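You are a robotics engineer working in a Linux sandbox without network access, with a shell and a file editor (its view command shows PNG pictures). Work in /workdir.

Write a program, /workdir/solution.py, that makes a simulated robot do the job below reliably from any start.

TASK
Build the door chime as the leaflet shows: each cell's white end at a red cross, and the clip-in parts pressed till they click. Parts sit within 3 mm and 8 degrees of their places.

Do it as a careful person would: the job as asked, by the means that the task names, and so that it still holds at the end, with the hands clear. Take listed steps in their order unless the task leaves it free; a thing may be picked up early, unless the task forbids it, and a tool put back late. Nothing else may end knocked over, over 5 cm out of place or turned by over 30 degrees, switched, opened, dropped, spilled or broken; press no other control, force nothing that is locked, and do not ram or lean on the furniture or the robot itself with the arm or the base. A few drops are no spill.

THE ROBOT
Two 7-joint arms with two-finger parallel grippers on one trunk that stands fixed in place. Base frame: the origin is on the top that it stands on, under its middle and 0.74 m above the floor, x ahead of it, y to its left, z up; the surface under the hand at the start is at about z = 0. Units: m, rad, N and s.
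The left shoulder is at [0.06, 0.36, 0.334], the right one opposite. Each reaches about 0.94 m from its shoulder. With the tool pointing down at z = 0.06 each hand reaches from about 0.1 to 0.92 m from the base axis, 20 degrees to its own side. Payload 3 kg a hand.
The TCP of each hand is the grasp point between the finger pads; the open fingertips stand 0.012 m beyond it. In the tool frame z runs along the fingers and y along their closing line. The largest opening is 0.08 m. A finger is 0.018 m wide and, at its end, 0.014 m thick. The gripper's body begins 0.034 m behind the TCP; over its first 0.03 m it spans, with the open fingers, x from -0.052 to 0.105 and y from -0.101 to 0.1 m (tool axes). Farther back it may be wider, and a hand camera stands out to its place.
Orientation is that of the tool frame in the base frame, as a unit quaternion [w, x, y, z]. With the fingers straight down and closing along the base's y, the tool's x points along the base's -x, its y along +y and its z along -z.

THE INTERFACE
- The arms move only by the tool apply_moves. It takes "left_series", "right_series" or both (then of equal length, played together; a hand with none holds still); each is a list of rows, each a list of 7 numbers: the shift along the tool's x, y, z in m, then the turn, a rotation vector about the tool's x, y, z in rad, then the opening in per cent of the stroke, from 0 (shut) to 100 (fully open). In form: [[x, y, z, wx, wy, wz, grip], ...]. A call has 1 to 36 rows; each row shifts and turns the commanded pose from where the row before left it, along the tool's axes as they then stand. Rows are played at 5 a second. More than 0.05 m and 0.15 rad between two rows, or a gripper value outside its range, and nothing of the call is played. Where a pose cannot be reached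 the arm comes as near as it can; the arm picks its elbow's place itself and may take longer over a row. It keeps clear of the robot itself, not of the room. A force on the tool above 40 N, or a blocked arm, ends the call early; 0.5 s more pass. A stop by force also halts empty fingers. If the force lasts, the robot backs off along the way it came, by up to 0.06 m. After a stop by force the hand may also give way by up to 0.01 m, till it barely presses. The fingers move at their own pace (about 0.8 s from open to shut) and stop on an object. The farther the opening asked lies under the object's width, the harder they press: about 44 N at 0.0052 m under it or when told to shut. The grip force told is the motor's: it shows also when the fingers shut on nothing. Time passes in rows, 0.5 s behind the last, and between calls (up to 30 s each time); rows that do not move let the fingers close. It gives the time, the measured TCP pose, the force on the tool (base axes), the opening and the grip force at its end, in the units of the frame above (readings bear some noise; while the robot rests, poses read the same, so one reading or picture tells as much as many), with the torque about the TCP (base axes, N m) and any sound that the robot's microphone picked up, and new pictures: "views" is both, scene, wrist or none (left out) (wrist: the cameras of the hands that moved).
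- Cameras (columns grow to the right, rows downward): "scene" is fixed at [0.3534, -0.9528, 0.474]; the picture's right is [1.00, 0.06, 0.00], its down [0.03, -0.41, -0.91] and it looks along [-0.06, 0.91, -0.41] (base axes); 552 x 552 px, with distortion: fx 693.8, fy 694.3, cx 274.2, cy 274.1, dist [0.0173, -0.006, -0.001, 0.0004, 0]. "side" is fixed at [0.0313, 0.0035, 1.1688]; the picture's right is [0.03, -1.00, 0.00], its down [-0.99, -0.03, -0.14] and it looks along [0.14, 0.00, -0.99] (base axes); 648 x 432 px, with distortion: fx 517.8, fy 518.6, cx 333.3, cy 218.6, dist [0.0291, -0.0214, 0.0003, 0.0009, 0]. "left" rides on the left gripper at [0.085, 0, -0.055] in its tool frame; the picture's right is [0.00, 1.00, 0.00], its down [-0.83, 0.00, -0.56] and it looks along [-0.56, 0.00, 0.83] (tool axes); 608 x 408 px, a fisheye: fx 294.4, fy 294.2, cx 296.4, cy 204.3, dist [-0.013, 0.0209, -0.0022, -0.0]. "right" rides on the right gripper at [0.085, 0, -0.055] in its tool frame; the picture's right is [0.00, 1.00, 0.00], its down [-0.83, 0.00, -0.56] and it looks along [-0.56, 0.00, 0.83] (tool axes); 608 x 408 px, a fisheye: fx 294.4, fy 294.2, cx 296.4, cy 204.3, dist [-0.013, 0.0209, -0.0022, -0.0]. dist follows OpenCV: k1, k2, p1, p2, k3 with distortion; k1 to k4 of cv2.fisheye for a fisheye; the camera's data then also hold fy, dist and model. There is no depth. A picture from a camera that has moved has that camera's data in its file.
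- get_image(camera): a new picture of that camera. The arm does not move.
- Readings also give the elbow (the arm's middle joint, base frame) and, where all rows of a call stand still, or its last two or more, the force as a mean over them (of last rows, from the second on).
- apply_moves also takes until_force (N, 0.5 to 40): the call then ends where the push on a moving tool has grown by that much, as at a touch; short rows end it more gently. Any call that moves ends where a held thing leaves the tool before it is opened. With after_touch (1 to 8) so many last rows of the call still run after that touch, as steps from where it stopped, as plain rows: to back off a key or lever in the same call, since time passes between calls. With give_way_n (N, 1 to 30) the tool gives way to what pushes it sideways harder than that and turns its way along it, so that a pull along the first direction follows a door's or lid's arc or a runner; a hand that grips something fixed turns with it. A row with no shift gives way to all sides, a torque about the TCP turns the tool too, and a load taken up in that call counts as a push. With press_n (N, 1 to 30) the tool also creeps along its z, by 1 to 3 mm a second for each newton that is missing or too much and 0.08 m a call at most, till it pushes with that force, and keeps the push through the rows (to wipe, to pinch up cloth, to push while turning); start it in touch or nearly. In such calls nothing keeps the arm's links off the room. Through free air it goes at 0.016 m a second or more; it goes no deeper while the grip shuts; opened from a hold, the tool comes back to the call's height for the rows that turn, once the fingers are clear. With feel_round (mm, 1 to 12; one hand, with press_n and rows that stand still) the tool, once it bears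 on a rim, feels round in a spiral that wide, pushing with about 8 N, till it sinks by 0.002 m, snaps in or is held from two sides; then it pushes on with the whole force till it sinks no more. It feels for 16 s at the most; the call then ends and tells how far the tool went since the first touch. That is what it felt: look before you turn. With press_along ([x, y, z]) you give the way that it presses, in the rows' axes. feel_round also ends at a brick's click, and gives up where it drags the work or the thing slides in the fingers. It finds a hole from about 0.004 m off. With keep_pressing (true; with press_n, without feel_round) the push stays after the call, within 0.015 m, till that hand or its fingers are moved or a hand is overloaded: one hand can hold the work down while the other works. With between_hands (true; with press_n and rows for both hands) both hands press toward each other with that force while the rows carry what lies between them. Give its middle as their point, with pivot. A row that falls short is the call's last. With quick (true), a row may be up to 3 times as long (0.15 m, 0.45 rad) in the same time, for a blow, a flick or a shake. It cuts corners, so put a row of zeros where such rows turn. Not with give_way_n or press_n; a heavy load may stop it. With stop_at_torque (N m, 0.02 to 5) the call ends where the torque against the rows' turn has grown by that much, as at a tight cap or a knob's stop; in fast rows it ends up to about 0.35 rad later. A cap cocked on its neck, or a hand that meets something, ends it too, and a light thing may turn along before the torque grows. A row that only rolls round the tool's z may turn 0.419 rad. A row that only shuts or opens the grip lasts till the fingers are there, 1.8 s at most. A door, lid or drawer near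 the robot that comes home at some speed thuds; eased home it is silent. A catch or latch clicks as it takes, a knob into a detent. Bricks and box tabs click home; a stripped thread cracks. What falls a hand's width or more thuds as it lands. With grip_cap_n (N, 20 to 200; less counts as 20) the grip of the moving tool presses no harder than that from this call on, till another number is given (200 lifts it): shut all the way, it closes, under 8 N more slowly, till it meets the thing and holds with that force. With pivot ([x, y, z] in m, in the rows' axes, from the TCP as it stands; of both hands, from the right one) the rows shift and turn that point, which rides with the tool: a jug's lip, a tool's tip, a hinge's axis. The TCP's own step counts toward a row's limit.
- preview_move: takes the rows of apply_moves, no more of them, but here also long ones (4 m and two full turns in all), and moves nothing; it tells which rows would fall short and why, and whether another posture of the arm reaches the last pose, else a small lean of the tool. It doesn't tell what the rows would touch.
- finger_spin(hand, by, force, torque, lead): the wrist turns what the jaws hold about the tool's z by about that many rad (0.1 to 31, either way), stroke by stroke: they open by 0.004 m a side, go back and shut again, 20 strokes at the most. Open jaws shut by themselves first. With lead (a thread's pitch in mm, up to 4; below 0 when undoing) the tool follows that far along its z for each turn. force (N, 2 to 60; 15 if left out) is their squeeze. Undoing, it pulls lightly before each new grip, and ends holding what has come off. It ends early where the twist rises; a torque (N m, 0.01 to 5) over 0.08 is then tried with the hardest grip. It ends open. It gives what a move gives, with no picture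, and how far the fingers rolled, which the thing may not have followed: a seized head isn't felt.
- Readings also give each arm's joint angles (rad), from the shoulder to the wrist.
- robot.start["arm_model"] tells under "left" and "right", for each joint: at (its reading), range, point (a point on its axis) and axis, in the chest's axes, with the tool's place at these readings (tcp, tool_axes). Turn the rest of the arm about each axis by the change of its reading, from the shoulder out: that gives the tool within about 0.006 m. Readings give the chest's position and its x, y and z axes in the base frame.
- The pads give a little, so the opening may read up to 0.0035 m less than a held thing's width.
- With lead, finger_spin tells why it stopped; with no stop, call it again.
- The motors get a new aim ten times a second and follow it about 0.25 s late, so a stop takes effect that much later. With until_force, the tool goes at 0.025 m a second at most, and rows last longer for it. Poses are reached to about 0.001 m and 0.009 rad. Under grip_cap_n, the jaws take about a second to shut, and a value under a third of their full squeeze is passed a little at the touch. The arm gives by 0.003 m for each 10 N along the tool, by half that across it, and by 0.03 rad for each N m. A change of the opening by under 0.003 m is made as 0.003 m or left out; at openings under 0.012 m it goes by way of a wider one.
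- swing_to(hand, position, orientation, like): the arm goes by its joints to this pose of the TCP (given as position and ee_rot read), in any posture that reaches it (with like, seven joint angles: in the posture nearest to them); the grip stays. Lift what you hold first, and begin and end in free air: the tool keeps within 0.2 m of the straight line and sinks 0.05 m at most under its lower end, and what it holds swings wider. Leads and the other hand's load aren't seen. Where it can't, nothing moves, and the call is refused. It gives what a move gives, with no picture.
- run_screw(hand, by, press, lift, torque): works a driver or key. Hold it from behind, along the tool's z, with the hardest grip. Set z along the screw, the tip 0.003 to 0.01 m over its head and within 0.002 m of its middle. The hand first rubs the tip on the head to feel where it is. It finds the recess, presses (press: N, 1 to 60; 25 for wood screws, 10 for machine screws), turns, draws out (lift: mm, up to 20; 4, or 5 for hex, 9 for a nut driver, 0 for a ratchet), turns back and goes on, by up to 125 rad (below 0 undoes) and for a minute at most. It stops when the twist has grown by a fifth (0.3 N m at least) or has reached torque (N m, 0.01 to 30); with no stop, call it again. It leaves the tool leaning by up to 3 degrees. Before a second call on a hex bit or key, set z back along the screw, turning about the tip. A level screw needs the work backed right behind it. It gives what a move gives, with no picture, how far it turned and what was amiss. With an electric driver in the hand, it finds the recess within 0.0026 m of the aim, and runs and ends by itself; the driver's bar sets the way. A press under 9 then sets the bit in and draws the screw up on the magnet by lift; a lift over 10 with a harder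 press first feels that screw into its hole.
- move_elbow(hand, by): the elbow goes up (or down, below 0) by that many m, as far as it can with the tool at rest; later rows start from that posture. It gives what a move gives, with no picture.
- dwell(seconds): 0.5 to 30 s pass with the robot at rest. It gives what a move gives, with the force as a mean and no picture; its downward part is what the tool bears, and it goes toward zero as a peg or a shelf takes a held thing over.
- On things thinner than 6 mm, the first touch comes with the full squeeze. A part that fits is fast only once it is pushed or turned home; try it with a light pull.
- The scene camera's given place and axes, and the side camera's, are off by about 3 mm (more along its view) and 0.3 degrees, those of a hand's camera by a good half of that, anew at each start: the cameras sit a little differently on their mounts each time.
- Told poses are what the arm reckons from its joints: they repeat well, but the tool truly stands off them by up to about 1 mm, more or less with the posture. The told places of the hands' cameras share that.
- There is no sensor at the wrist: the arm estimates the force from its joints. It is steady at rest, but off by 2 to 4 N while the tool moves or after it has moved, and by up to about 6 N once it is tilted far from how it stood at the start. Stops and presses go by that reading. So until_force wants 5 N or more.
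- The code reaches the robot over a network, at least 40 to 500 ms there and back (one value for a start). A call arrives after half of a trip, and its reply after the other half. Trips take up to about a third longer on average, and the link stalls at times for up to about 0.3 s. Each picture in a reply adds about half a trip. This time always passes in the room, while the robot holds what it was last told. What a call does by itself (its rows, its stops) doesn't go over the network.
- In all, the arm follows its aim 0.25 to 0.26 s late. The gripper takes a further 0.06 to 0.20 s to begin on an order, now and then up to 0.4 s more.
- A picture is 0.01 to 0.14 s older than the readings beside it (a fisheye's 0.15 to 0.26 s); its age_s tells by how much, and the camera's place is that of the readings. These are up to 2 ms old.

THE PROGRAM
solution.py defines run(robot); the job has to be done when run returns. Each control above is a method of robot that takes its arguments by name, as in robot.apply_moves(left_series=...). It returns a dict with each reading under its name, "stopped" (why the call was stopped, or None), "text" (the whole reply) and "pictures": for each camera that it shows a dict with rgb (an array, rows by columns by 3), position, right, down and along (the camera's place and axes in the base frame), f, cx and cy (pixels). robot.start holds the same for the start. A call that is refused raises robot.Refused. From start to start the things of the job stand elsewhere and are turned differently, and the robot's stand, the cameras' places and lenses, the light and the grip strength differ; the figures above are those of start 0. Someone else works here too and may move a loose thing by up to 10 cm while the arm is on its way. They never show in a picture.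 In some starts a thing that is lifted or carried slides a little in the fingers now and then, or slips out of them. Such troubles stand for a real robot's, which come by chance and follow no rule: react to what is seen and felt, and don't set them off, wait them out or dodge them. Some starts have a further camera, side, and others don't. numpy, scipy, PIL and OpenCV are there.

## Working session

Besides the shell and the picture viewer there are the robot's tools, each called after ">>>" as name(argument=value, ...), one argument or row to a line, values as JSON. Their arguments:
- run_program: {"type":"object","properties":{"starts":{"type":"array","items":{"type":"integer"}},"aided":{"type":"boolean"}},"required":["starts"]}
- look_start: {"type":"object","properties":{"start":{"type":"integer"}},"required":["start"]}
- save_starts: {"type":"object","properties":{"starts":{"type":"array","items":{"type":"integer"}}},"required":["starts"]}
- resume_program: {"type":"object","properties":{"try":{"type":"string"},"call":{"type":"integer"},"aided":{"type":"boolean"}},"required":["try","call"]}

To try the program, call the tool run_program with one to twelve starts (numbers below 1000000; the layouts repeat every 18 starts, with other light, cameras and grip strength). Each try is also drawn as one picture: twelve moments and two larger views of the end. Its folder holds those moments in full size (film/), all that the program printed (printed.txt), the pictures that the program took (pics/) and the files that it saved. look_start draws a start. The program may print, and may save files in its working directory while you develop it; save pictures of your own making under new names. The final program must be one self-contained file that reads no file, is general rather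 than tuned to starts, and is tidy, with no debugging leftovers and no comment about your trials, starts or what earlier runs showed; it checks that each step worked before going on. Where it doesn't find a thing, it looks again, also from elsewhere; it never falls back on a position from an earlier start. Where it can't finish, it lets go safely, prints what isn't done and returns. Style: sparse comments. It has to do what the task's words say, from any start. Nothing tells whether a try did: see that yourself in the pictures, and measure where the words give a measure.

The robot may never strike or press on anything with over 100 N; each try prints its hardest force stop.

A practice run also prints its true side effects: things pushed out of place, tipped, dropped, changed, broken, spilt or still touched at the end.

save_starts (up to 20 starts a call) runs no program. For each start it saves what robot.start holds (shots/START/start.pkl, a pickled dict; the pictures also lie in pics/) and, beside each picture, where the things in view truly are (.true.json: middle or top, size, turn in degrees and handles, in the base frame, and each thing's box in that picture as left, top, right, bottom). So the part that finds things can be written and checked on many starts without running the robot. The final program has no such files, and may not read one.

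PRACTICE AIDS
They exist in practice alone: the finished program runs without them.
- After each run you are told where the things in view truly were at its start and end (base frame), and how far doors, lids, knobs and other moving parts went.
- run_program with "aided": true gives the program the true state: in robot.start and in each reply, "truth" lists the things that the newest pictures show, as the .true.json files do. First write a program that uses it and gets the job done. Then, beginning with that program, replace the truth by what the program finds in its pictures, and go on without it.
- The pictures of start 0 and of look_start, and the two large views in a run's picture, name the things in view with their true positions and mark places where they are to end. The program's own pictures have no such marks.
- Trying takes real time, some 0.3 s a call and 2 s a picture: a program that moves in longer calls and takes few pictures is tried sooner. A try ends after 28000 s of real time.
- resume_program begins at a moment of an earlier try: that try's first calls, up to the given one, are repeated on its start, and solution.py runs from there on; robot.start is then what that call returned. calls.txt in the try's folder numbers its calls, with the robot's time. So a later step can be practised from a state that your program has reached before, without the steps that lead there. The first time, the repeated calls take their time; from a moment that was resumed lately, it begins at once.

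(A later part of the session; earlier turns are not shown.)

```bash
cd /workdir; grep -v truth runs/024_start100/log.txt | awk '$1>=684 && $1<=780' | cut -c1-330; awk '$2>=698 && $2<=780' runs/024_start100/calls.txt | tr '\n' ';'
```

```text
 686.6   [v071] right real 2322 cpu 99
 686.6 locate [0.3 0.6 -0.0 mm | -0.0 -0.0 0.2 deg] 0.613
 689.7 at part [-0.2 -0.3 -0.4 mm | 0.4 0.0 0.2 deg]
 691.1 width -0.0006
 699.1   [v072] right real 2377 cpu 99
 705.1   [v073] left real 2400 cpu 100
 709.2 taker [-0.3 0.4 -0.3 mm | -0.1 0.2 0.0 deg]
 710.5 taker 0.0025 0.0254
 712.9 CYCLE DONE
 714.9     ! swing_clear raised no way for the right arm
 714.9     noway goals 1 [-1.32, 0.97, 2.03, -2.57, -0.4, 2.66, 0.96] (409.6 -18.9 408.7 mm)
 714.9 no drop place no way for the right arm
 714.9     ! swing_clear raised no way for the right arm
 714.9     noway goals 1 [-1.32, 0.97, 2.03, -2.57, -0.4, 2.66, 0.96] (409.6 -18.9 408.7 mm)
 714.9 no drop place no way for the right arm
 714.9     ! swing_clear raised no way for the right arm
 714.9     noway goals 1 [-1.32, 0.97, 2.03, -2.57, -0.4, 2.66, 0.96] (409.6 -18.9 408.7 mm)
 714.9 no drop place no way for the right arm
 714.9     ! swing_clear raised no way for the right arm
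 714.9     noway goals 1 [-1.32, 0.97, 2.03, -2.57, -0.4, 2.66, 0.96] (409.6 -18.9 408.7 mm)
 714.9 no drop place no way for the right arm
 714.9     ! swing_clear raised no way for the right arm
 714.9     noway goals 1 [-1.32, 0.97, 2.03, -2.57, -0.4, 2.66, 0.96] (409.6 -18.9 408.7 mm)
 714.9 no drop place no way for the right arm
 714.9     ! swing_clear raised no way for the right arm
 714.9     noway goals 1 [-1.32, 0.97, 2.03, -2.57, -0.4, 2.66, 0.96] (409.6 -18.9 408.7 mm)
 714.9 no drop place no way for the right arm
 714.9     ! swing_clear raised no way for the right arm
 714.9     noway goals 1 [-1.32, 0.97, 2.03, -2.57, -0.4, 2.66, 0.96] (409.6 -18.9 408.7 mm)
 714.9 no drop place no way for the right arm
 714.9     ! swing_clear raised no way for the right arm
 714.9     noway goals 1 [-1.32, 0.97, 2.03, -2.57, -0.4, 2.66, 0.96] (409.6 -18.9 408.7 mm)
 714.9 no drop place no way for the right arm
 714.9 FORCED DROP long tone bar 0.602 (485.0 17.5 287.5 mm)
 746.4    stop: None | heard: thud | F [-0.7, 0.5, -0.5] z 287.2 w 15.5
 747.6 PRINT forced drop; trying again
 749.6     ! swing_clear raised no way for the right arm
 749.6     noway goals 1 [-1.32, 0.97, 2.02, -2.57, -0.4, 2.67, 0.96] (410.5 -18.8 408.3 mm)
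 777.5   [v074] right real 2737 cpu 208
 777.5 spot 0.821 (420.6 -23.8 20.0 mm) 134
252 699.1 s apply_moves;253 705.1 s apply_moves;254 709.2 s apply_moves;255 710.5 s apply_moves;256 712.9 s apply_moves;257 714.9 s apply_moves;258 746.4 s apply_moves;259 747.6 s apply_moves;260 748.6 s apply_moves;261 749.6 s apply_moves;262 764.1 s swing_to;263 766.2 s swing_to;264 768.2 s swing_to;265 770.3 s swing_to;266 772.0 s swing_to;267 774.1 s swing_to;268 776.1 s swing_to;269 777.5 s apply_moves;
```

```bash
cd /workdir; grep -c "taker 0" runs/024_*/log.txt | tr '\n' ' '; echo; grep "noway" runs/024_*/log.txt | awk '{k=$1 $2} k!=l {print} {l=k}' | cut -c1-200; cat nw.py
```

```text
runs/024_start100/log.txt:2 runs/024_start101/log.txt:2 runs/024_start90/log.txt:2 runs/024_start91/log.txt:1 runs/024_start92/log.txt:3 runs/024_start93/log.txt:4 runs/024_start94/log.txt:1 runs/024_start95/log.txt:2 runs/024_start96/log.txt:0 runs/024_start97/log.txt:3 runs/024_start98/log.txt:3 runs/024_start99/log.txt:3 
runs/024_start100/log.txt: 714.9     noway goals 1 [-1.32, 0.97, 2.03, -2.57, -0.4, 2.66, 0.96] (409.6 -18.9 408.7 mm)
runs/024_start100/log.txt: 749.6     noway goals 1 [-1.32, 0.97, 2.02, -2.57, -0.4, 2.67, 0.96] (410.5 -18.8 408.3 mm)
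runs/024_start100/log.txt: 846.6     noway goals 0 [-0.88, -0.45, -0.01, -2.2, -0.01, 1.75, 0.01] (320.0 -686.7 460.2 mm)
runs/024_start101/log.txt: 179.5     noway goals 27 [0.88, 1.13, -1.73, -2.34, 1.02, 2.53, -1.12] (438.6 -54.4 353.4 mm)
runs/024_start90/log.txt: 461.0     noway goals 1 [-1.49, 1.0, 2.13, -2.7, -0.3, 2.66, 0.87] (382.6 -47.8 399.5 mm)
runs/024_start95/log.txt: 709.4     noway goals 0 [0.47, 0.14, -0.15, -2.7, 0.07, 2.84, -1.32] (449.9 479.8 86.3 mm)
runs/024_start95/log.txt: 815.4     noway goals 1 [-1.32, 0.98, 2.02, -2.56, -0.41, 2.65, 0.96] (411.1 -19.6 408.4 mm)
runs/024_start95/log.txt: 849.4     noway goals 1 [-1.32, 0.98, 2.02, -2.56, -0.41, 2.65, 0.96] (411.1 -19.5 408.5 mm)
from dev import *
import glob,pickle,sys,time
st=pickle.load(open('shots/0/start.pkl','rb'))
def loadn(f):
    d=pickle.load(open(f,'rb')); ch=Chain(d['side'],st['arm_model'][d['side']])
    r=Room.__new__(Room); r.chain=ch; r.detail=Boxes(**d['room']['detail']); r.bulk=Boxes(**d['room']['bulk']); r.other=d['room']['other']
    return d,ch,r,[Boxes(**b) for b in d['boxes']]
if __name__=='__main__':
  for f in sorted(glob.glob('runs/017_*/noway*.pkl')+glob.glob('/tmp/fk/*/noway*.pkl')):
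    d,ch,r,(hand,load)=loadn(f)
    a=d['angles']; print(f[-26:],d['side'],'pos',(d['pose'][:3,3]*1e3).round(),'q',a.round(2),'slack %.2f'%ch.slack(a),'armgap %.1f'%(1e3*r.arm_gaps(a[None],hand)[0]),'toolgap %.1f'%(1e3*r.tool_gaps(d['pose'][None],load)[0]),'goals',len(d['goals']))
    if len(d['goals']):
        g=np.array(d['goals'][:4]); T=ch.links(g)[:,7]
        print('      goal pos',(T[0,:3,3]*1e3).round(),'q',g[0].round(2),'armgap',(1e3*r.arm_gaps(g,hand)).round(1),'toolgap',(1e3*r.tool_gaps(T,load)).round(1))
```

```bash
cd /workdir; ./lb.sh 024_start98 470 560 | cut -c1-170; grep truth runs/024_start98/log.txt | awk '$1>=470 && $1<=560' | grep short | cut -c1-200
```

```text
 473.5 bar 0.928 (428.8 -39.5 20.0 mm) 76 [v058]r
 473.5    measured 0.845 <(433.5 -44.5 11.4 mm) -0.767 0.54> 
 473.5 bar pose (433.5 -44.5 11.4 mm) 73.6 -0.767 0.54 
 473.5 move short tone bar left (433.5 -44.5 11.4 mm) (0 1 0) -> (478.7 366.5 13.5 mm) (0 1 0) False False 
 491.0 locate [-2.1 0.6 -0.0 mm | 0.0 -0.0 0.3 deg] 0.476 [v059]l
 495.9 at part [0.3 0.1 2.4 mm | -0.2 0.2 -0.1 deg] 
 497.1 width -0.0229 
 505.0 put [0.5 0.2 -0.2 mm | -0.3 -0.5 0.1 deg] [v060]l
 510.6 locate [0.0 1.0 0.0 mm | 0.0 0.0 0.0 deg] 0.999 [v061]l
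 510.6 move long tone bar left (400.0 155.0 19.0 mm) (0 0 1) -> (244.6 -130.3 18.0 mm) (0 0 1) True False 
 515.9 locate [0.0 -0.8 0.0 mm | 0.0 0.0 0.0 deg] 0.99 [v062]l
 519.9 at part [-0.2 -0.1 -0.7 mm | -0.1 -0.1 -0.2 deg] 
 520.9 width -0.0005 
 522.1 CYCLE DONE 
 526.5 FORCED DROP long tone bar 0.4 (331.1 71.8 100.7 mm) [v063]l
 528.8 PRINT forced drop; trying again 
 531.0 spot 0.976 (329.0 42.2 20.0 mm) 86 [v064]l
 534.6 bar 0.813 (332.2 45.0 20.0 mm) 86 [v065]l
 538.7 bar 0.984 (323.2 30.8 20.0 mm) 84 [v066]l
 538.7    measured 0.752 <(328.9 47.0 17.8 mm) -2.84 0.999> 
 538.7 bar pose (328.9 47.0 17.8 mm) 85.2 -2.84 0.999 
 538.7 move long tone bar right (328.9 47.0 17.8 mm) (0 0 1) -> (244.6 -130.3 18.0 mm) (0 0 1) True False 
 552.3 locate [-0.4 1.3 -0.1 mm | -0.0 -0.0 -0.2 deg] 0.989 [v067]r
 556.1 at part [-0.2 0.1 0.3 mm | 0.1 -0.3 0.0 deg] 
 557.1 width -0.0005 
 558.3 CYCLE DONE 
 486.2       truth {'name': 'short tone bar', 'centre': [0.434, -0.045, 0.01], 'size': [0.17, 0.003, 0.026], 'yaw': 74.0, 'tilt': 127, 'foot_top_z': [0.0, 0.02]}
 498.3       truth {'name': 'short tone bar', 'centre': [0.49, 0.359, 0.065], 'size': [0.17, 0.003, 0.026], 'yaw': 60.0, 'tilt': 179, 'foot_top_z': [0.051, 0.079]}
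```

```bash
cd /workdir; awk '$2>=686 && $2<=712' runs/024_start100/calls.txt | tr '\n' ';'; echo; export OMP_NUM_THREADS=1; python - <<'E'
from dev import *
import glob
st=pickle.load(open('shots/0/start.pkl','rb'))
for run in sorted(glob.glob('runs/024_*')):
    L=open(run+'/log.txt').read().split('\n')
    L=[l for l in L if 'truth' not in l]
    for i,l in enumerate(L):
        if 'taker [' in l:
            vs=[x for x in L[:i] if '[v' in x][-2:]
            out=[]
            for x in vs:
                d=pickle.load(open(run+'/'+x.split()[1][1:-1]+'.pkl','rb')); out.append(d['side'][0]+' '+str(d['angles'].round(2))+' tw %.2f'%twist(d['angles']))
            print(run[-8:],l.split()[0],*out)
ch=Chain('right',st['arm_model']['right'])
P=ch.postures(frame((0.36, 0, 0.28), rot(50 * DEG * EX) @ DOWN))
print(P[::3].round(2), ch.slack(P[::3]))
E
```

```text
248 686.6 s apply_moves;249 689.7 s apply_moves;250 691.1 s apply_moves;251 692.5 s apply_moves;252 699.1 s apply_moves;253 705.1 s apply_moves;254 709.2 s apply_moves;255 710.5 s apply_moves;
start100 203.6 l [-1.96 -0.77  1.34 -2.81  0.26  3.12 -0.77] tw -0.27 r [ 0.62 -0.3  -0.13 -2.48  0.84  2.35 -3.22] tw -0.96
start100 709.2 r [-1.16  0.8   1.74 -2.79 -0.48  3.09  0.92] tw 0.14 l [-0.55 -0.22  0.08 -2.39 -0.86  2.32  3.24] tw -0.94
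start101 258.9 r [ 1.93 -0.7  -1.17 -2.79  0.39  3.09  0.27] tw -0.43 l [-0.62 -0.3   0.12 -2.48 -0.85  2.34  3.21] tw -0.95
start101 718.5 r [ 1.13 -0.3  -0.32 -2.66  1.41  2.66 -0.42] tw -0.39 l [-0.6  -0.27  0.12 -2.44 -0.85  2.33  3.21] tw -0.95
_start90 294.1 r [ 1.55 -0.39 -0.71 -2.68  1.29  2.81 -0.37] tw -0.51 l [-0.63 -0.3   0.13 -2.47 -0.84  2.35  3.21] tw -0.96
_start90 444.7 r [-1.18  0.78  1.78 -2.8  -0.31  3.1   0.78] tw 0.18 l [-0.58 -0.3   0.08 -2.47 -0.85  2.34  3.2 ] tw -0.95
_start91 147.2 l [-0.   -0.4  -0.74 -2.66 -1.6   2.32  0.45] tw -0.20 r [ 0.57 -0.27 -0.09 -2.44  0.86  2.33 -3.22] tw -0.95
_start92 278.8 l [-0.02 -0.39 -0.72 -2.66 -1.59  2.33  0.45] tw -0.21 r [ 0.62 -0.3  -0.12 -2.47  0.86  2.34 -3.21] tw -0.95
_start92 362.4 l [ 0.06 -0.42 -0.79 -2.66 -1.61  2.28  0.46] tw -0.19 r [ 0.63 -0.3  -0.13 -2.48  0.83  2.35 -3.19] tw -0.97
_start92 448.5 r [ 0.01 -0.4   0.74 -2.66  1.61  2.32 -0.46] tw -0.19 l [-0.6  -0.28  0.11 -2.44 -0.84  2.34  3.2 ] tw -0.96
_start93 211.9 r [ 0.71 -0.28  0.08 -2.65  1.48  2.55 -0.44] tw -0.32 l [-0.61 -0.29  0.13 -2.46 -0.86  2.34  3.22] tw -0.94
_start93 590.7 r [ 0.52 -0.3   0.26 -2.66  1.51  2.51 -0.45] tw -0.29 l [-0.63 -0.32  0.13 -2.49 -0.85  2.35  3.22] tw -0.95
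_start93 662.0 r [ 0.82 -0.29 -0.02 -2.66  1.46  2.59 -0.43] tw -0.34 l [-0.6  -0.3   0.1  -2.47 -0.85  2.34  3.21] tw -0.95
_start93 771.4 r [ 0.06 -0.38  0.7  -2.66  1.58  2.35 -0.45] tw -0.22 l [-0.62 -0.31  0.12 -2.48 -0.85  2.35  3.21] tw -0.95
_start94 874.0 l [-0.07 -0.38 -0.68 -2.66 -1.58  2.34  0.46] tw -0.22 r [ 0.6  -0.3  -0.1  -2.47  0.84  2.34 -3.2 ] tw -0.96
_start95 226.4 l [ 0.25 -0.52 -0.95 -2.65 -1.65  2.17  0.44] tw -0.15 r [ 0.62 -0.29 -0.12 -2.46  0.84  2.34 -3.2 ] tw -0.96
_start95 808.7 r [-1.17  0.8   1.75 -2.79 -0.45  3.09  0.91] tw 0.15 l [-0.56 -0.22  0.1  -2.39 -0.86  2.31  3.23] tw -0.94
_start97 224.2 l [ 1.1   1.12 -1.6  -2.68  1.25  2.83 -1.48] tw 0.00 r [ 0.61 -0.3  -0.12 -2.48  0.85  2.34 -3.22] tw -0.95
_start97 479.0 l [-0.09 -0.37 -0.67 -2.66 -1.58  2.35  0.45] tw -0.22 r [ 0.64 -0.3  -0.15 -2.47  0.84  2.34 -3.2 ] tw -0.96
_start97 757.4 l [-0.08 -0.37 -0.67 -2.66 -1.58  2.35  0.46] tw -0.22 r [ 0.54 -0.21 -0.08 -2.38  0.86  2.31 -3.23] tw -0.94
_start98 228.4 r [ 1.12 -0.3  -0.3  -2.66  1.42  2.66 -0.43] tw -0.38 l [-0.61 -0.3   0.11 -2.47 -0.85  2.34  3.21] tw -0.95
_start98 654.3 l [ 1.09  1.18 -1.6  -2.68  1.31  2.78 -1.51] tw -0.00 r [ 0.6  -0.3  -0.11 -2.47  0.85  2.34 -3.21] tw -0.95
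_start98 770.8 l [ 0.11 -0.46 -0.84 -2.67 -1.64  2.24  0.46] tw -0.17 r [ 0.62 -0.32 -0.12 -2.49  0.85  2.36 -3.2 ] tw -0.95
_start99 247.8 l [ 0.4  -0.64 -1.07 -2.66 -1.72  2.04  0.43] tw -0.08 r [ 0.62 -0.29 -0.13 -2.46  0.84  2.34 -3.21] tw -0.96
_start99 395.4 l [-0.71 -0.29 -0.07 -2.66 -1.47  2.54  0.44] tw -0.33 r [ 0.62 -0.3  -0.13 -2.47  0.83  2.34 -3.2 ] tw -0.97
_start99 475.4 r [ 1.12 -0.3  -0.3  -2.66  1.42  2.66 -0.42] tw -0.39 l [-0.58 -0.26  0.1  -2.43 -0.86  2.33  3.22] tw -0.94
[[-0.82  0.43  1.33 -2.36 -2.18  3.59 -3.57]
 [-0.84  0.52  1.41 -2.32 -2.43  3.54 -3.33]
 [-0.84  0.59  1.47 -2.28 -2.67  3.51 -3.08]
 [-0.83  0.77  1.68 -2.26  2.86  3.5  -2.28]
 [-0.83  0.83  1.74 -2.29  2.63  3.51 -2.04]
 [-0.82  0.9   1.8  -2.32  2.4   3.54 -1.79]
 [-0.8   1.    1.85 -2.37  2.15  3.61 -1.55]
 [ 2.72  0.69 -2.05 -2.67  1.74  2.   -0.42]
 [ 2.37  1.53 -1.87 -2.72  2.14  1.23 -0.18]
 [-1.51  0.43  2.35 -2.69  1.24  2.85 -0.34]
 [-1.27  0.6   2.12 -2.74  0.89  3.02 -0.1 ]
 [-1.22  0.67  2.02 -2.78  0.57  3.08  0.14]
 [-1.21  0.72  1.94 -2.8   0.24  3.1   0.38]
 [-1.19  0.75  1.85 -2.81 -0.08  3.11  0.63]
 [-1.17  0.79  1.76 -2.79 -0.41  3.1   0.87]
 [-1.15  0.85  1.68 -2.76 -0.73  3.06  1.11]
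 [-1.12  0.97  1.62 -2.71 -1.06  2.96  1.35]
 [ 2.32 -0.43 -1.81 -2.36 -2.18  3.59 -3.57]
 [ 2.3  -0.52 -1.73 -2.32 -2.43  3.54 -3.33]
 [ 2.3  -0.59 -1.67 -2.28 -2.67  3.51 -3.08]
 [ 2.31 -0.77 -1.46 -2.26  2.86  3.5  -2.28]
 [ 2.31 -0.83 -1.4  -2.29  2.63  3.51 -2.04]
 [ 2.32 -0.9  -1.34 -2.32  2.4   3.54 -1.79]
 [ 2.34 -1.   -1.3  -2.37  2.15  3.61 -1.55]
 [-0.42 -0.69  1.09 -2.67  1.74  2.   -0.42]
 [-0.77 -1.53  1.28 -2.72  2.14  1.23 -0.18]
 [ 1.64 -0.43 -0.79 -2.69  1.24  2.85 -0.34]
 [ 1.87 -0.6  -1.03 -2.74  0.89  3.02 -0.1 ]
 [ 1.92 -0.67 -1.12 -2.78  0.57  3.08  0.14]
 [ 1.94 -0.72 -1.2  -2.8   0.24  3.1   0.38]
 [ 1.95 -0.75 -1.29 -2.81 -0.08  3.11  0.63]
 [ 1.97 -0.79 -1.38 -2.79 -0.41  3.1   0.87]
 [ 2.   -0.85 -1.46 -2.76 -0.73  3.06  1.11]
 [ 2.03 -0.97 -1.52 -2.71 -1.06  2.96  1.35]] [0.08 0.18 0.2  0.   0.2  0.17 0.11 0.14 0.2  0.35 0.3  0.26 0.23 0.23 0.24 0.28 0.32 0.08 0.18 0.2  0.   0.2  0.17 0.11 0.37 0.2  0.35 0.3  0.26 0.23 0.23
 0.24 0.28 0.32]
```

```bash
cd /workdir; python show2.py 024s91:25,26 024s95:35 024s96:18 024s97:50 024s101:37 024s94:19,20 024s93:49; cat fb3.py
```

```text
from dev import *
import time,re,glob
def sc(v,kind): return [(s,p) for (s,p) in scene_of(v) if s is not kind.shape]+[(LEAFLET,v.d['leaflet'])]
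def desc(kind,p): return p is not None and '%s yaw %.1f pitch %.1f roll %.1f'%((apply(p,kind.centre)*1e3).round(1),np.arctan2(p[1,0],p[0,0])/DEG,np.arcsin(p[2,0])/DEG,np.arccos(p[2,2])/DEG)
CASES=[('72',(123,124),1,(.319,.286)),('72',(126,127),1,(.319,.286)),('76',(135,136),0,(.51,.22)),('76',(139,141),0,(.51,.22)),('76',(138,139),0,(.51,.22)),('73',(162,163),1,(.295,.21)),('78',(119,120),1,(.358,.19)),('70',(146,147),1,(.39,.25)),('70',(155,156),1,(.23,.17)),
 ('81',(150,151),0,(.485,.24)),('89',(154,155),0,(.485,.25)),('87',(139,140),1,(.41,.26)),('82',(112,113),1,(.36,.25)),('85',(138,139),1,(.46,.2)),('59',(172,173),1,(.29,.21)),('73',(167,168),0,(.495,.48))]
if __name__=='__main__':
  for run,fs,k,near in CASES:
    kind=BARS[k]; vs=[loadv(f'runs/023_start{run}/v{f:03d}.pkl') for f in fs]; t=time.time(); scene=sc(vs[0],kind)
    sp=[spot_bar(v,kind,np.array(near),scene,lambda p:True) for v in vs]
    print(run,fs,[(round(float(s),2),(top[:2,3]*1e3).round().tolist(),round(np.arctan2(top[1,0],top[0,0])/DEG)) for s,top in sp],'t %.1f'%(time.time()-t))
    top=max(sp,key=lambda o:o[0])[1]
    for lying in (0,1):
        s,p=measure_bar(vs,kind,top,scene,lying); print('    ',lying,'%.2f'%s,desc(kind,p))
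        if lying and p is not None:
            p,q=fit(vs,kind.shape,p,scene,ASKEW,(6,3,2)); print('      fit %.2f'%q,desc(kind,p),'t %.1f'%(time.time()-t))
```

View /workdir/v/a.png

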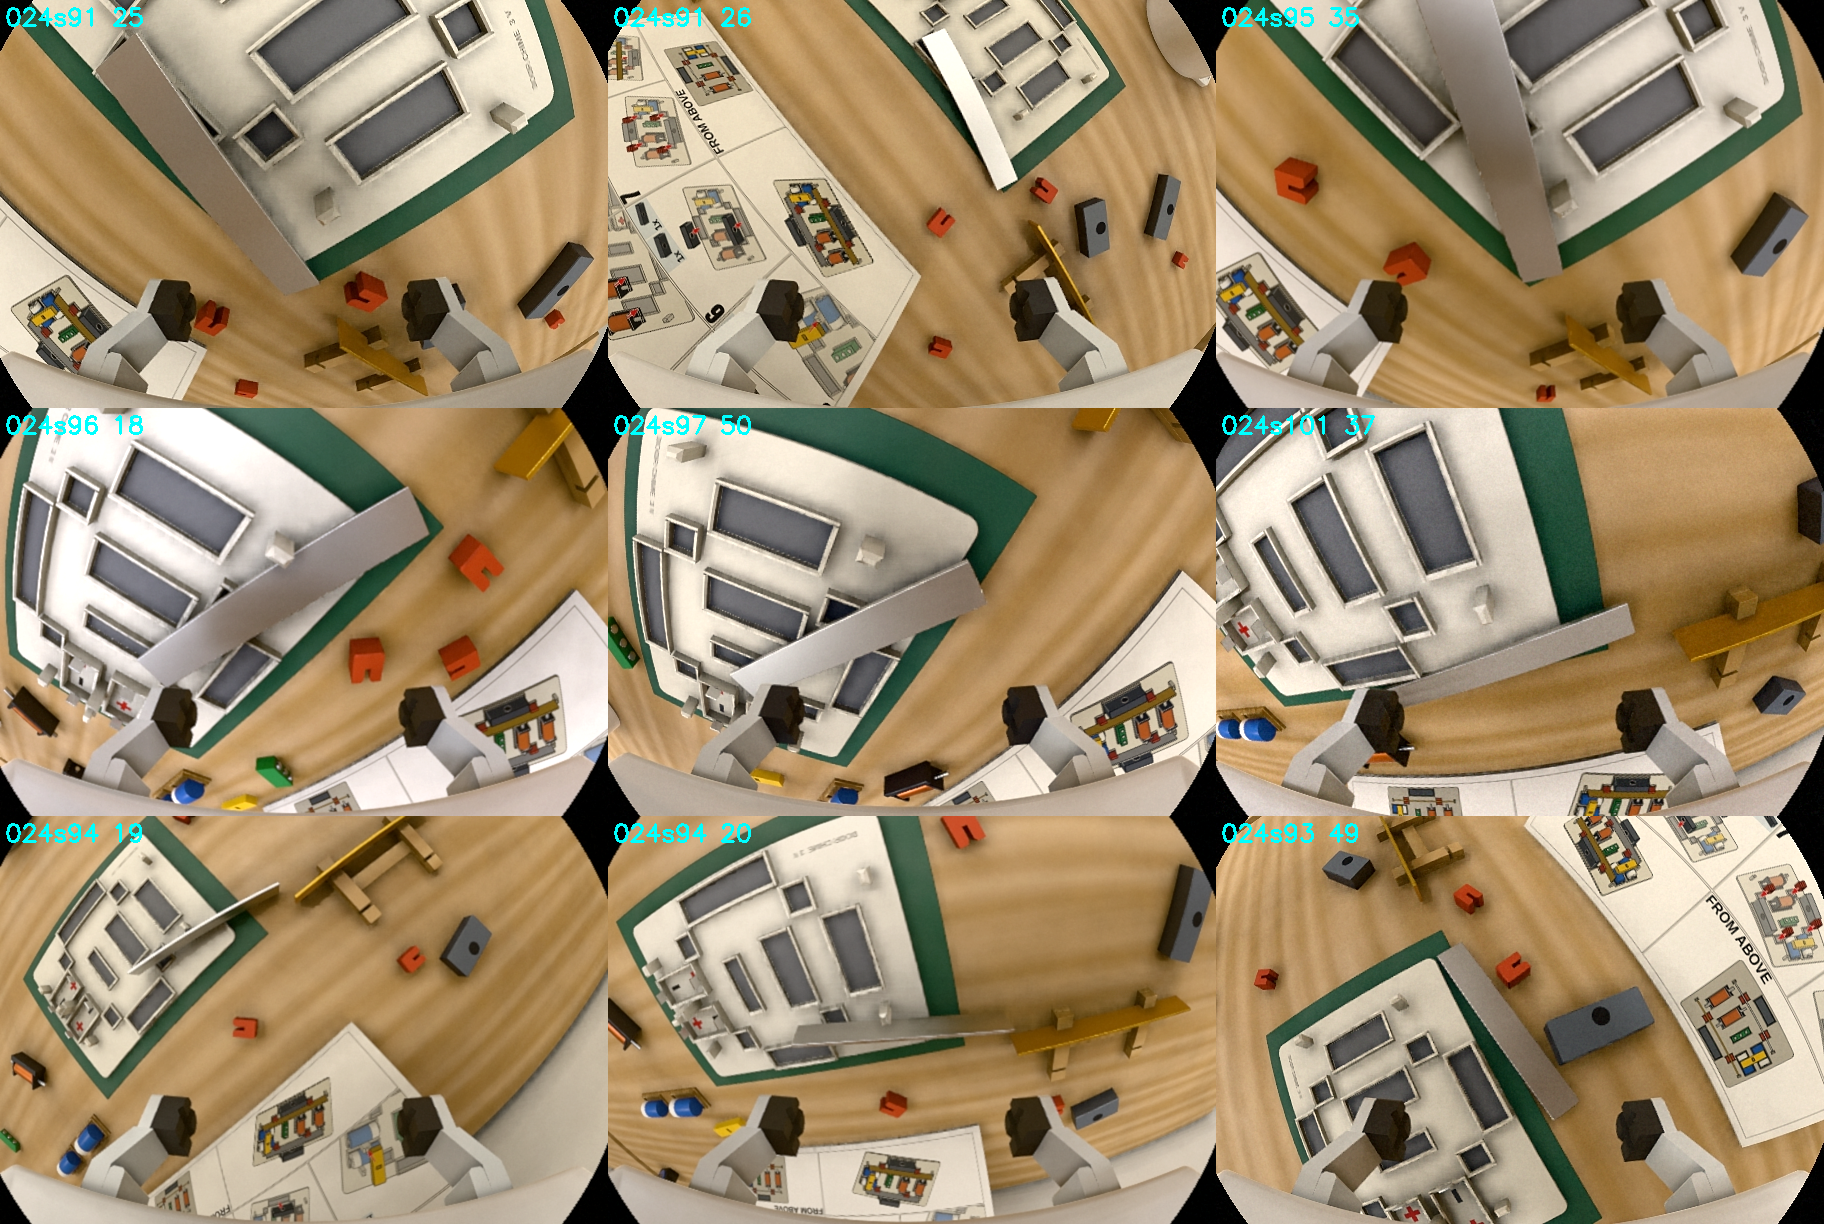

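```bash
cd /workdir; cat > bb.py <<'E'
"""bar benchmark: python bb.py [step]; cases from 024 (truth) and 023 (hand labels)"""
from dev import *
import S, glob, re, ast, sys, time, multiprocessing as mp
from fb3 import sc, CASES
S.note=lambda *a:None
def cases():
    out=[]
    for run in sorted(glob.glob('runs/024_*')):
        truth={}; kind=None; drop=0; pend=None
        for l in open(run+'/log.txt'):
            if ' truth ' in l:
                t=ast.literal_eval(l[l.index('{'):]); truth[t['name']]=t
            elif 'FORCED DROP' in l:
                kind=' '.join(l.split()[3:6]); drop+=1; truth={}
            elif re.search(r'\[v\d+\]',l): pend=re.search(r'v\d+',l).group()
            elif kind and l.split()[1] in('spot','bar') and l.split()[2]!='pose' and kind in truth:
                t=truth[kind]; out.append((run,pend,kind,drop,np.array(t['centre']),t['yaw'],t['tilt']))
    return out
def aimpoint(v):
    o,r=v.pose[:3,3],v.pose[:3,2]; return o+r*(0.01-o[2])/r[2]
def judge(v,line,c,yaw):
    d=np.array([np.cos(yaw*DEG),np.sin(yaw*DEG),0]); n=sight_plane(v.pose,line)
    return np.abs((c+np.outer((-.06,.06),d)-v.pose[:3,3])@n).max(), abs((line[:3,3]-c)@d)
def one(case):
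    run,f,kind,drop,c,yaw,tilt=case; v=loadv(f'{run}/{f}.pkl'); kind=KINDS[kind]; near=aimpoint(v)
    d=np.array([np.cos(yaw*DEG),np.sin(yaw*DEG),0]); P=c+np.outer(np.linspace(-1,1,9)*kind.body[0],d)
    vis=(v.covers(v.project(P))&(v.render(unit(P-v.pose[:3,3]),[])[1]!=UNKNOWN)).mean()*(np.linalg.norm(near-c)<0.15)
    pl=v.d['plate']
    def allowed(p):
        x,y,_=np.moveaxis(p-pl[:3,3],-1,0); return (np.abs(y)<0.66)&(x<0.45)&(p[...,0]>0)
    s,line=spot_bar(v,kind,near,sc(v,kind),allowed); side,along=judge(v,line,c,yaw)
    return run[-3:],f,kind.name[:5],drop,vis,s,side,along,(c*1e3).round(),line[:2,3].round(3)
if __name__=='__main__':
    C=cases(); seen=collections.Counter(); K=[]
    for c in C:
        seen[c[0],c[3]]+=1; n=seen[c[0],c[3]]
        if n<=3 or n in (5,9): K.append(c)
    if len(sys.argv)>1: K=[c for c in K if c[2].startswith(sys.argv[1])]
    print(len(C),len(K)); t=time.time()
    R=mp.Pool(2).map(one,K); pickle.dump(R,open('/tmp/bb.pkl','wb'))
    hit=[r for r in R if r[4]>0.7 and r[6]<0.022 and r[5]>0.55]; miss=[r for r in R if r[4]>0.7 and not(r[6]<0.022 and r[5]>0.55)]; false=[r for r in R if r[6]>=0.022 and r[5]>0.5]
    print('hit',len(hit),'miss',len(miss),'false',len(false),'mean hit score %.2f'%np.mean([r[5] for r in hit]),'t %.0f'%(time.time()-t))
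    for name,L in (('miss',miss),('false',false)):
        for r in L: print(name,*r[:4],'vis %.1f score %.2f side %.0f along %.0f'%(r[4],r[5],r[6]*1e3,r[7]*1e3),r[8],r[9]*1e3)
E
export OMP_NUM_THREADS=1; python bb.py
```

```text
808 263
hit 219 miss 37 false 5 mean hit score 0.88 t 110
miss 100 v028 short 2 vis 1.0 score 0.49 side 17 along 2 [315.  31.  24.] [332.  29.]
miss 100 v029 short 2 vis 0.8 score 0.30 side 15 along 169 [315.  31.  24.] [300. 200.]
miss 100 v032 short 2 vis 1.0 score 0.47 side 153 along 9 [315.  31.  24.] [160.  22.]
miss 101 v036 short 2 vis 1.0 score 0.32 side 62 along 198 [443. -56.   7.] [ 501. -247.]
miss 101 v037 short 2 vis 0.9 score 0.33 side 53 along 36 [443. -56.   7.] [510. -80.]
miss 101 v038 short 2 vis 1.0 score 0.33 side 67 along 198 [443. -56.   7.] [ 498. -247.]
miss 101 v040 short 2 vis 1.0 score 0.34 side 222 along 106 [443. -56.   7.] [ 226. -206.]
miss t91 v024 short 2 vis 1.0 score 0.35 side 116 along 229 [431. 275.  13.] [404. 514.]
miss t91 v025 short 2 vis 1.0 score 0.24 side 62 along 65 [431. 275.  13.] [517. 192.]
miss t91 v026 short 2 vis 1.0 score 0.45 side 4 along 0 [431. 275.  13.] [436. 274.]
miss t91 v028 short 2 vis 1.0 score 0.33 side 94 along 329 [431. 275.  13.] [310. -36.]
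miss t92 v027 short 3 vis 1.0 score 0.47 side 1 along 3 [405. -46.   6.] [406. -49.]
miss t92 v028 short 3 vis 0.9 score 0.43 side 3 along 3 [405. -46.   6.] [399. -50.]
miss t92 v036 short 4 vis 1.0 score 0.50 side 5 along 64 [410. -39.   9.] [441.  17.]
miss t92 v037 short 4 vis 0.8 score 0.43 side 3 along 76 [410. -39.   9.] [440.  32.]
miss t93 v018 short 1 vis 1.0 score 0.53 side 2 along 23 [382. 215.   5.] [361. 201.]
miss t93 v028 short 2 vis 1.0 score 0.40 side 2 along 3 [422. 124.  21.] [422. 127.]
miss t93 v029 short 2 vis 0.8 score 0.44 side 89 along 101 [422. 124.  21.] [473.  16.]
miss t93 v042 short 4 vis 1.0 score 0.64 side 76 along 118 [387.  66.  26.] [505.  13.]
miss t93 v047 short 5 vis 1.0 score 0.57 side 88 along 51 [463.  55.   3.] [558.  15.]
miss t93 v050 short 5 vis 1.0 score 0.57 side 93 along 52 [463.  55.   3.] [559.  15.]
miss t94 v017 short 1 vis 1.0 score 0.52 side 2 along 0 [409. 120.  22.] [408. 120.]
miss t94 v018 short 1 vis 0.9 score 0.40 side 19 along 3 [409. 120.  22.] [425. 120.]
miss t94 v025 short 1 vis 1.0 score 0.27 side 65 along 25 [409. 120.  22.] [518. 121.]
miss t94 v138 long  3 vis 1.0 score 0.80 side 73 along 123 [398. 227.  19.] [419. 106.]
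miss t95 v023 short 2 vis 1.0 score 0.32 side 62 along 65 [449. 364.   7.] [406. 456.]
miss t95 v034 short 3 vis 1.0 score 0.37 side 133 along 70 [404. 280.  14.] [533. 299.]
miss t95 v035 short 3 vis 0.9 score 0.40 side 46 along 50 [404. 280.  14.] [429. 214.]
miss t95 v036 short 3 vis 1.0 score 0.55 side 2 along 1 [404. 280.  14.] [406. 278.]
miss t95 v038 short 3 vis 1.0 score 0.37 side 162 along 74 [404. 280.  14.] [260. 264.]
miss t95 v042 short 3 vis 1.0 score 0.33 side 203 along 195 [404. 280.  14.] [306. 110.]
miss t96 v017 short 1 vis 1.0 score 0.29 side 1 along 2 [355.  82.  14.] [355.  80.]
miss t96 v018 short 1 vis 1.0 score 0.51 side 43 along 41 [355.  82.  14.] [378.  30.]
miss t96 v021 short 1 vis 1.0 score 0.30 side 160 along 68 [355.  82.  14.] [210.  65.]
miss t97 v049 short 5 vis 1.0 score 0.26 side 168 along 42 [396. -53.  15.] [ 536. -103.]
miss t97 v050 short 5 vis 0.9 score 0.42 side 118 along 56 [396. -53.  15.] [262. -25.]
miss t97 v053 short 5 vis 1.0 score 0.25 side 120 along 103 [396. -53.  15.] [ 479. -241.]
false t93 v042 short 4 vis 1.0 score 0.64 side 76 along 118 [387.  66.  26.] [505.  13.]
false t93 v047 short 5 vis 1.0 score 0.57 side 88 along 51 [463.  55.   3.] [558.  15.]
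false t93 v050 short 5 vis 1.0 score 0.57 side 93 along 52 [463.  55.   3.] [559.  15.]
false t94 v138 long  3 vis 1.0 score 0.80 side 73 along 123 [398. 227.  19.] [419. 106.]
false t96 v018 short 1 vis 1.0 score 0.51 side 43 along 41 [355.  82.  14.] [378.  30.]
```

```bash
cd /workdir; cp -r src src_bak10; python - <<'E'
from ed import sub
sub('c_view.py','''    def expected(self, scene):
        """The paint that the scene would show at each pixel."""
        height, width = self.image.shape[:2]
        pixels = np.stack(np.meshgrid(np.arange(1, width, 4) + 0.5, np.arange(1, height, 4) + 0.5), -1)
        paints = self.render(self.rays(pixels.reshape(-1, 2)), scene)[1].reshape(pixels.shape[:2]) * self.covers(pixels)
        return cv2.resize(paints.astype(np.uint8), (width, height), interpolation=cv2.INTER_NEAREST)
''','''    def expected(self, scene):
        """The paint and the colour that the scene would show at each pixel."""
        height, width = self.image.shape[:2]
        pixels = np.stack(np.meshgrid(np.arange(1, width, 4) + 0.5, np.arange(1, height, 4) + 0.5), -1)
        _, paints, colours = self.render(self.rays(pixels.reshape(-1, 2)), scene)
        images = np.uint8(paints.reshape(pixels.shape[:2]) * self.covers(pixels)), colours.reshape(*pixels.shape[:2], 3)
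        return [cv2.resize(image, (width, height), interpolation=cv2.INTER_NEAREST) for image in images]

    def surprise(self, scene):
        """How far each pixel's colour is from all that the scene would show there or close by."""
        seen, expected = tone(self.image), tone(self.expected(scene)[1])
        return np.min([np.linalg.norm(seen - np.roll(expected, shift, (0, 1)), axis=-1) for shift in itertools.product((-2, 2), repeat=2)], 0)
''')
sub('c_xchart.py','view.expected(list(scene)), pixels','view.expected(list(scene))[0], pixels')
sub('h_bench.py','expected = view.expected(self.scene())','expected, _ = view.expected(self.scene())')
sub('c_xchart.py','''    return find_line([view], [sheen], kind''','''    return find_line([view], [np.minimum(sheen, 1.5 * view.surprise(scene))], kind''')
E
export OMP_NUM_THREADS=1; python bb.py
```

```text
808 263
hit 226 miss 30 false 3 mean hit score 0.89 t 99
miss 100 v028 short 2 vis 1.0 score 0.49 side 17 along 2 [315.  31.  24.] [332.  29.]
miss 100 v029 short 2 vis 0.8 score 0.33 side 7 along 70 [315.  31.  24.] [309. 101.]
miss 100 v032 short 2 vis 1.0 score 0.47 side 153 along 9 [315.  31.  24.] [160.  22.]
miss 101 v036 short 2 vis 1.0 score 0.46 side 2 along 4 [443. -56.   7.] [440. -53.]
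miss 101 v037 short 2 vis 0.9 score 0.49 side 4 along 13 [443. -56.   7.] [434. -71.]
miss 101 v040 short 2 vis 1.0 score 0.41 side 3 along 4 [443. -56.   7.] [439. -61.]
miss t91 v024 short 2 vis 1.0 score 0.47 side 6 along 3 [431. 275.  13.] [425. 273.]
miss t91 v025 short 2 vis 1.0 score 0.24 side 62 along 65 [431. 275.  13.] [517. 192.]
miss t91 v026 short 2 vis 1.0 score 0.34 side 23 along 30 [431. 275.  13.] [448. 302.]
miss t91 v028 short 2 vis 1.0 score 0.37 side 7 along 9 [431. 275.  13.] [423. 267.]
miss t93 v028 short 2 vis 1.0 score 0.40 side 2 along 3 [422. 124.  21.] [422. 127.]
miss t93 v029 short 2 vis 0.8 score 0.27 side 8 along 2 [422. 124.  21.] [432. 125.]
miss t93 v042 short 4 vis 1.0 score 0.40 side 172 along 71 [387.  66.  26.] [256.  46.]
miss t93 v047 short 5 vis 1.0 score 0.55 side 90 along 53 [463.  55.   3.] [559.  14.]
miss t93 v050 short 5 vis 1.0 score 0.56 side 90 along 53 [463.  55.   3.] [560.  13.]
miss t94 v017 short 1 vis 1.0 score 0.52 side 2 along 0 [409. 120.  22.] [408. 120.]
miss t94 v018 short 1 vis 0.9 score 0.40 side 19 along 3 [409. 120.  22.] [425. 120.]
miss t94 v025 short 1 vis 1.0 score 0.27 side 65 along 25 [409. 120.  22.] [518. 121.]
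miss t95 v023 short 2 vis 1.0 score 0.46 side 2 along 45 [449. 364.   7.] [420. 327.]
miss t95 v034 short 3 vis 1.0 score 0.37 side 133 along 70 [404. 280.  14.] [533. 299.]
miss t95 v035 short 3 vis 0.9 score 0.40 side 46 along 50 [404. 280.  14.] [429. 214.]
miss t95 v036 short 3 vis 1.0 score 0.43 side 69 along 32 [404. 280.  14.] [452. 223.]
miss t95 v038 short 3 vis 1.0 score 0.45 side 5 along 10 [404. 280.  14.] [402. 270.]
miss t95 v042 short 3 vis 1.0 score 0.33 side 203 along 195 [404. 280.  14.] [306. 110.]
miss t96 v017 short 1 vis 1.0 score 0.44 side 21 along 1 [355.  82.  14.] [370.  75.]
miss t96 v018 short 1 vis 1.0 score 0.51 side 43 along 41 [355.  82.  14.] [378.  30.]
miss t96 v021 short 1 vis 1.0 score 0.52 side 6 along 8 [355.  82.  14.] [354.  74.]
miss t97 v049 short 5 vis 1.0 score 0.39 side 16 along 22 [396. -53.  15.] [396. -80.]
miss t97 v050 short 5 vis 0.9 score 0.42 side 118 along 56 [396. -53.  15.] [262. -25.]
miss t97 v053 short 5 vis 1.0 score 0.24 side 5 along 3 [396. -53.  15.] [396. -57.]
false t93 v047 short 5 vis 1.0 score 0.55 side 90 along 53 [463.  55.   3.] [559.  14.]
false t93 v050 short 5 vis 1.0 score 0.56 side 90 along 53 [463.  55.   3.] [560.  13.]
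false t96 v018 short 1 vis 1.0 score 0.51 side 43 along 41 [355.  82.  14.] [378.  30.]
```

```bash
cd /workdir; cat > bs.py <<'E'
from dev import *
from fb3 import sc
import sys
ims=[]
for a in sys.argv[1:]:
    run,fs=a.split(':')
    for f in fs.split(','):
        v=loadv(f'runs/{run.replace("s","_start")}/v{int(f):03d}.pkl'); kind=SHORT_BAR; scene=sc(v,kind)
        sheen = np.clip(np.log((np.maximum(v.image, 0) + 14) / (SHADES[WOOD, 0] + 14)) @ SHEENS[kind], -0.15, 0.7)
        su=v.surprise(scene)
        g=lambda x:np.clip(x*400,0,255)[...,None].repeat(3,2)
        ims+=[v.image,g(sheen),g(1.5*su)]
save('v/a.png',cv2.resize(grid(ims,3),None,fx=0.8,fy=0.8))
E
python bs.py 024s91:25 024s95:35 024s96:18 024s97:50
```

```text
(no output)
```

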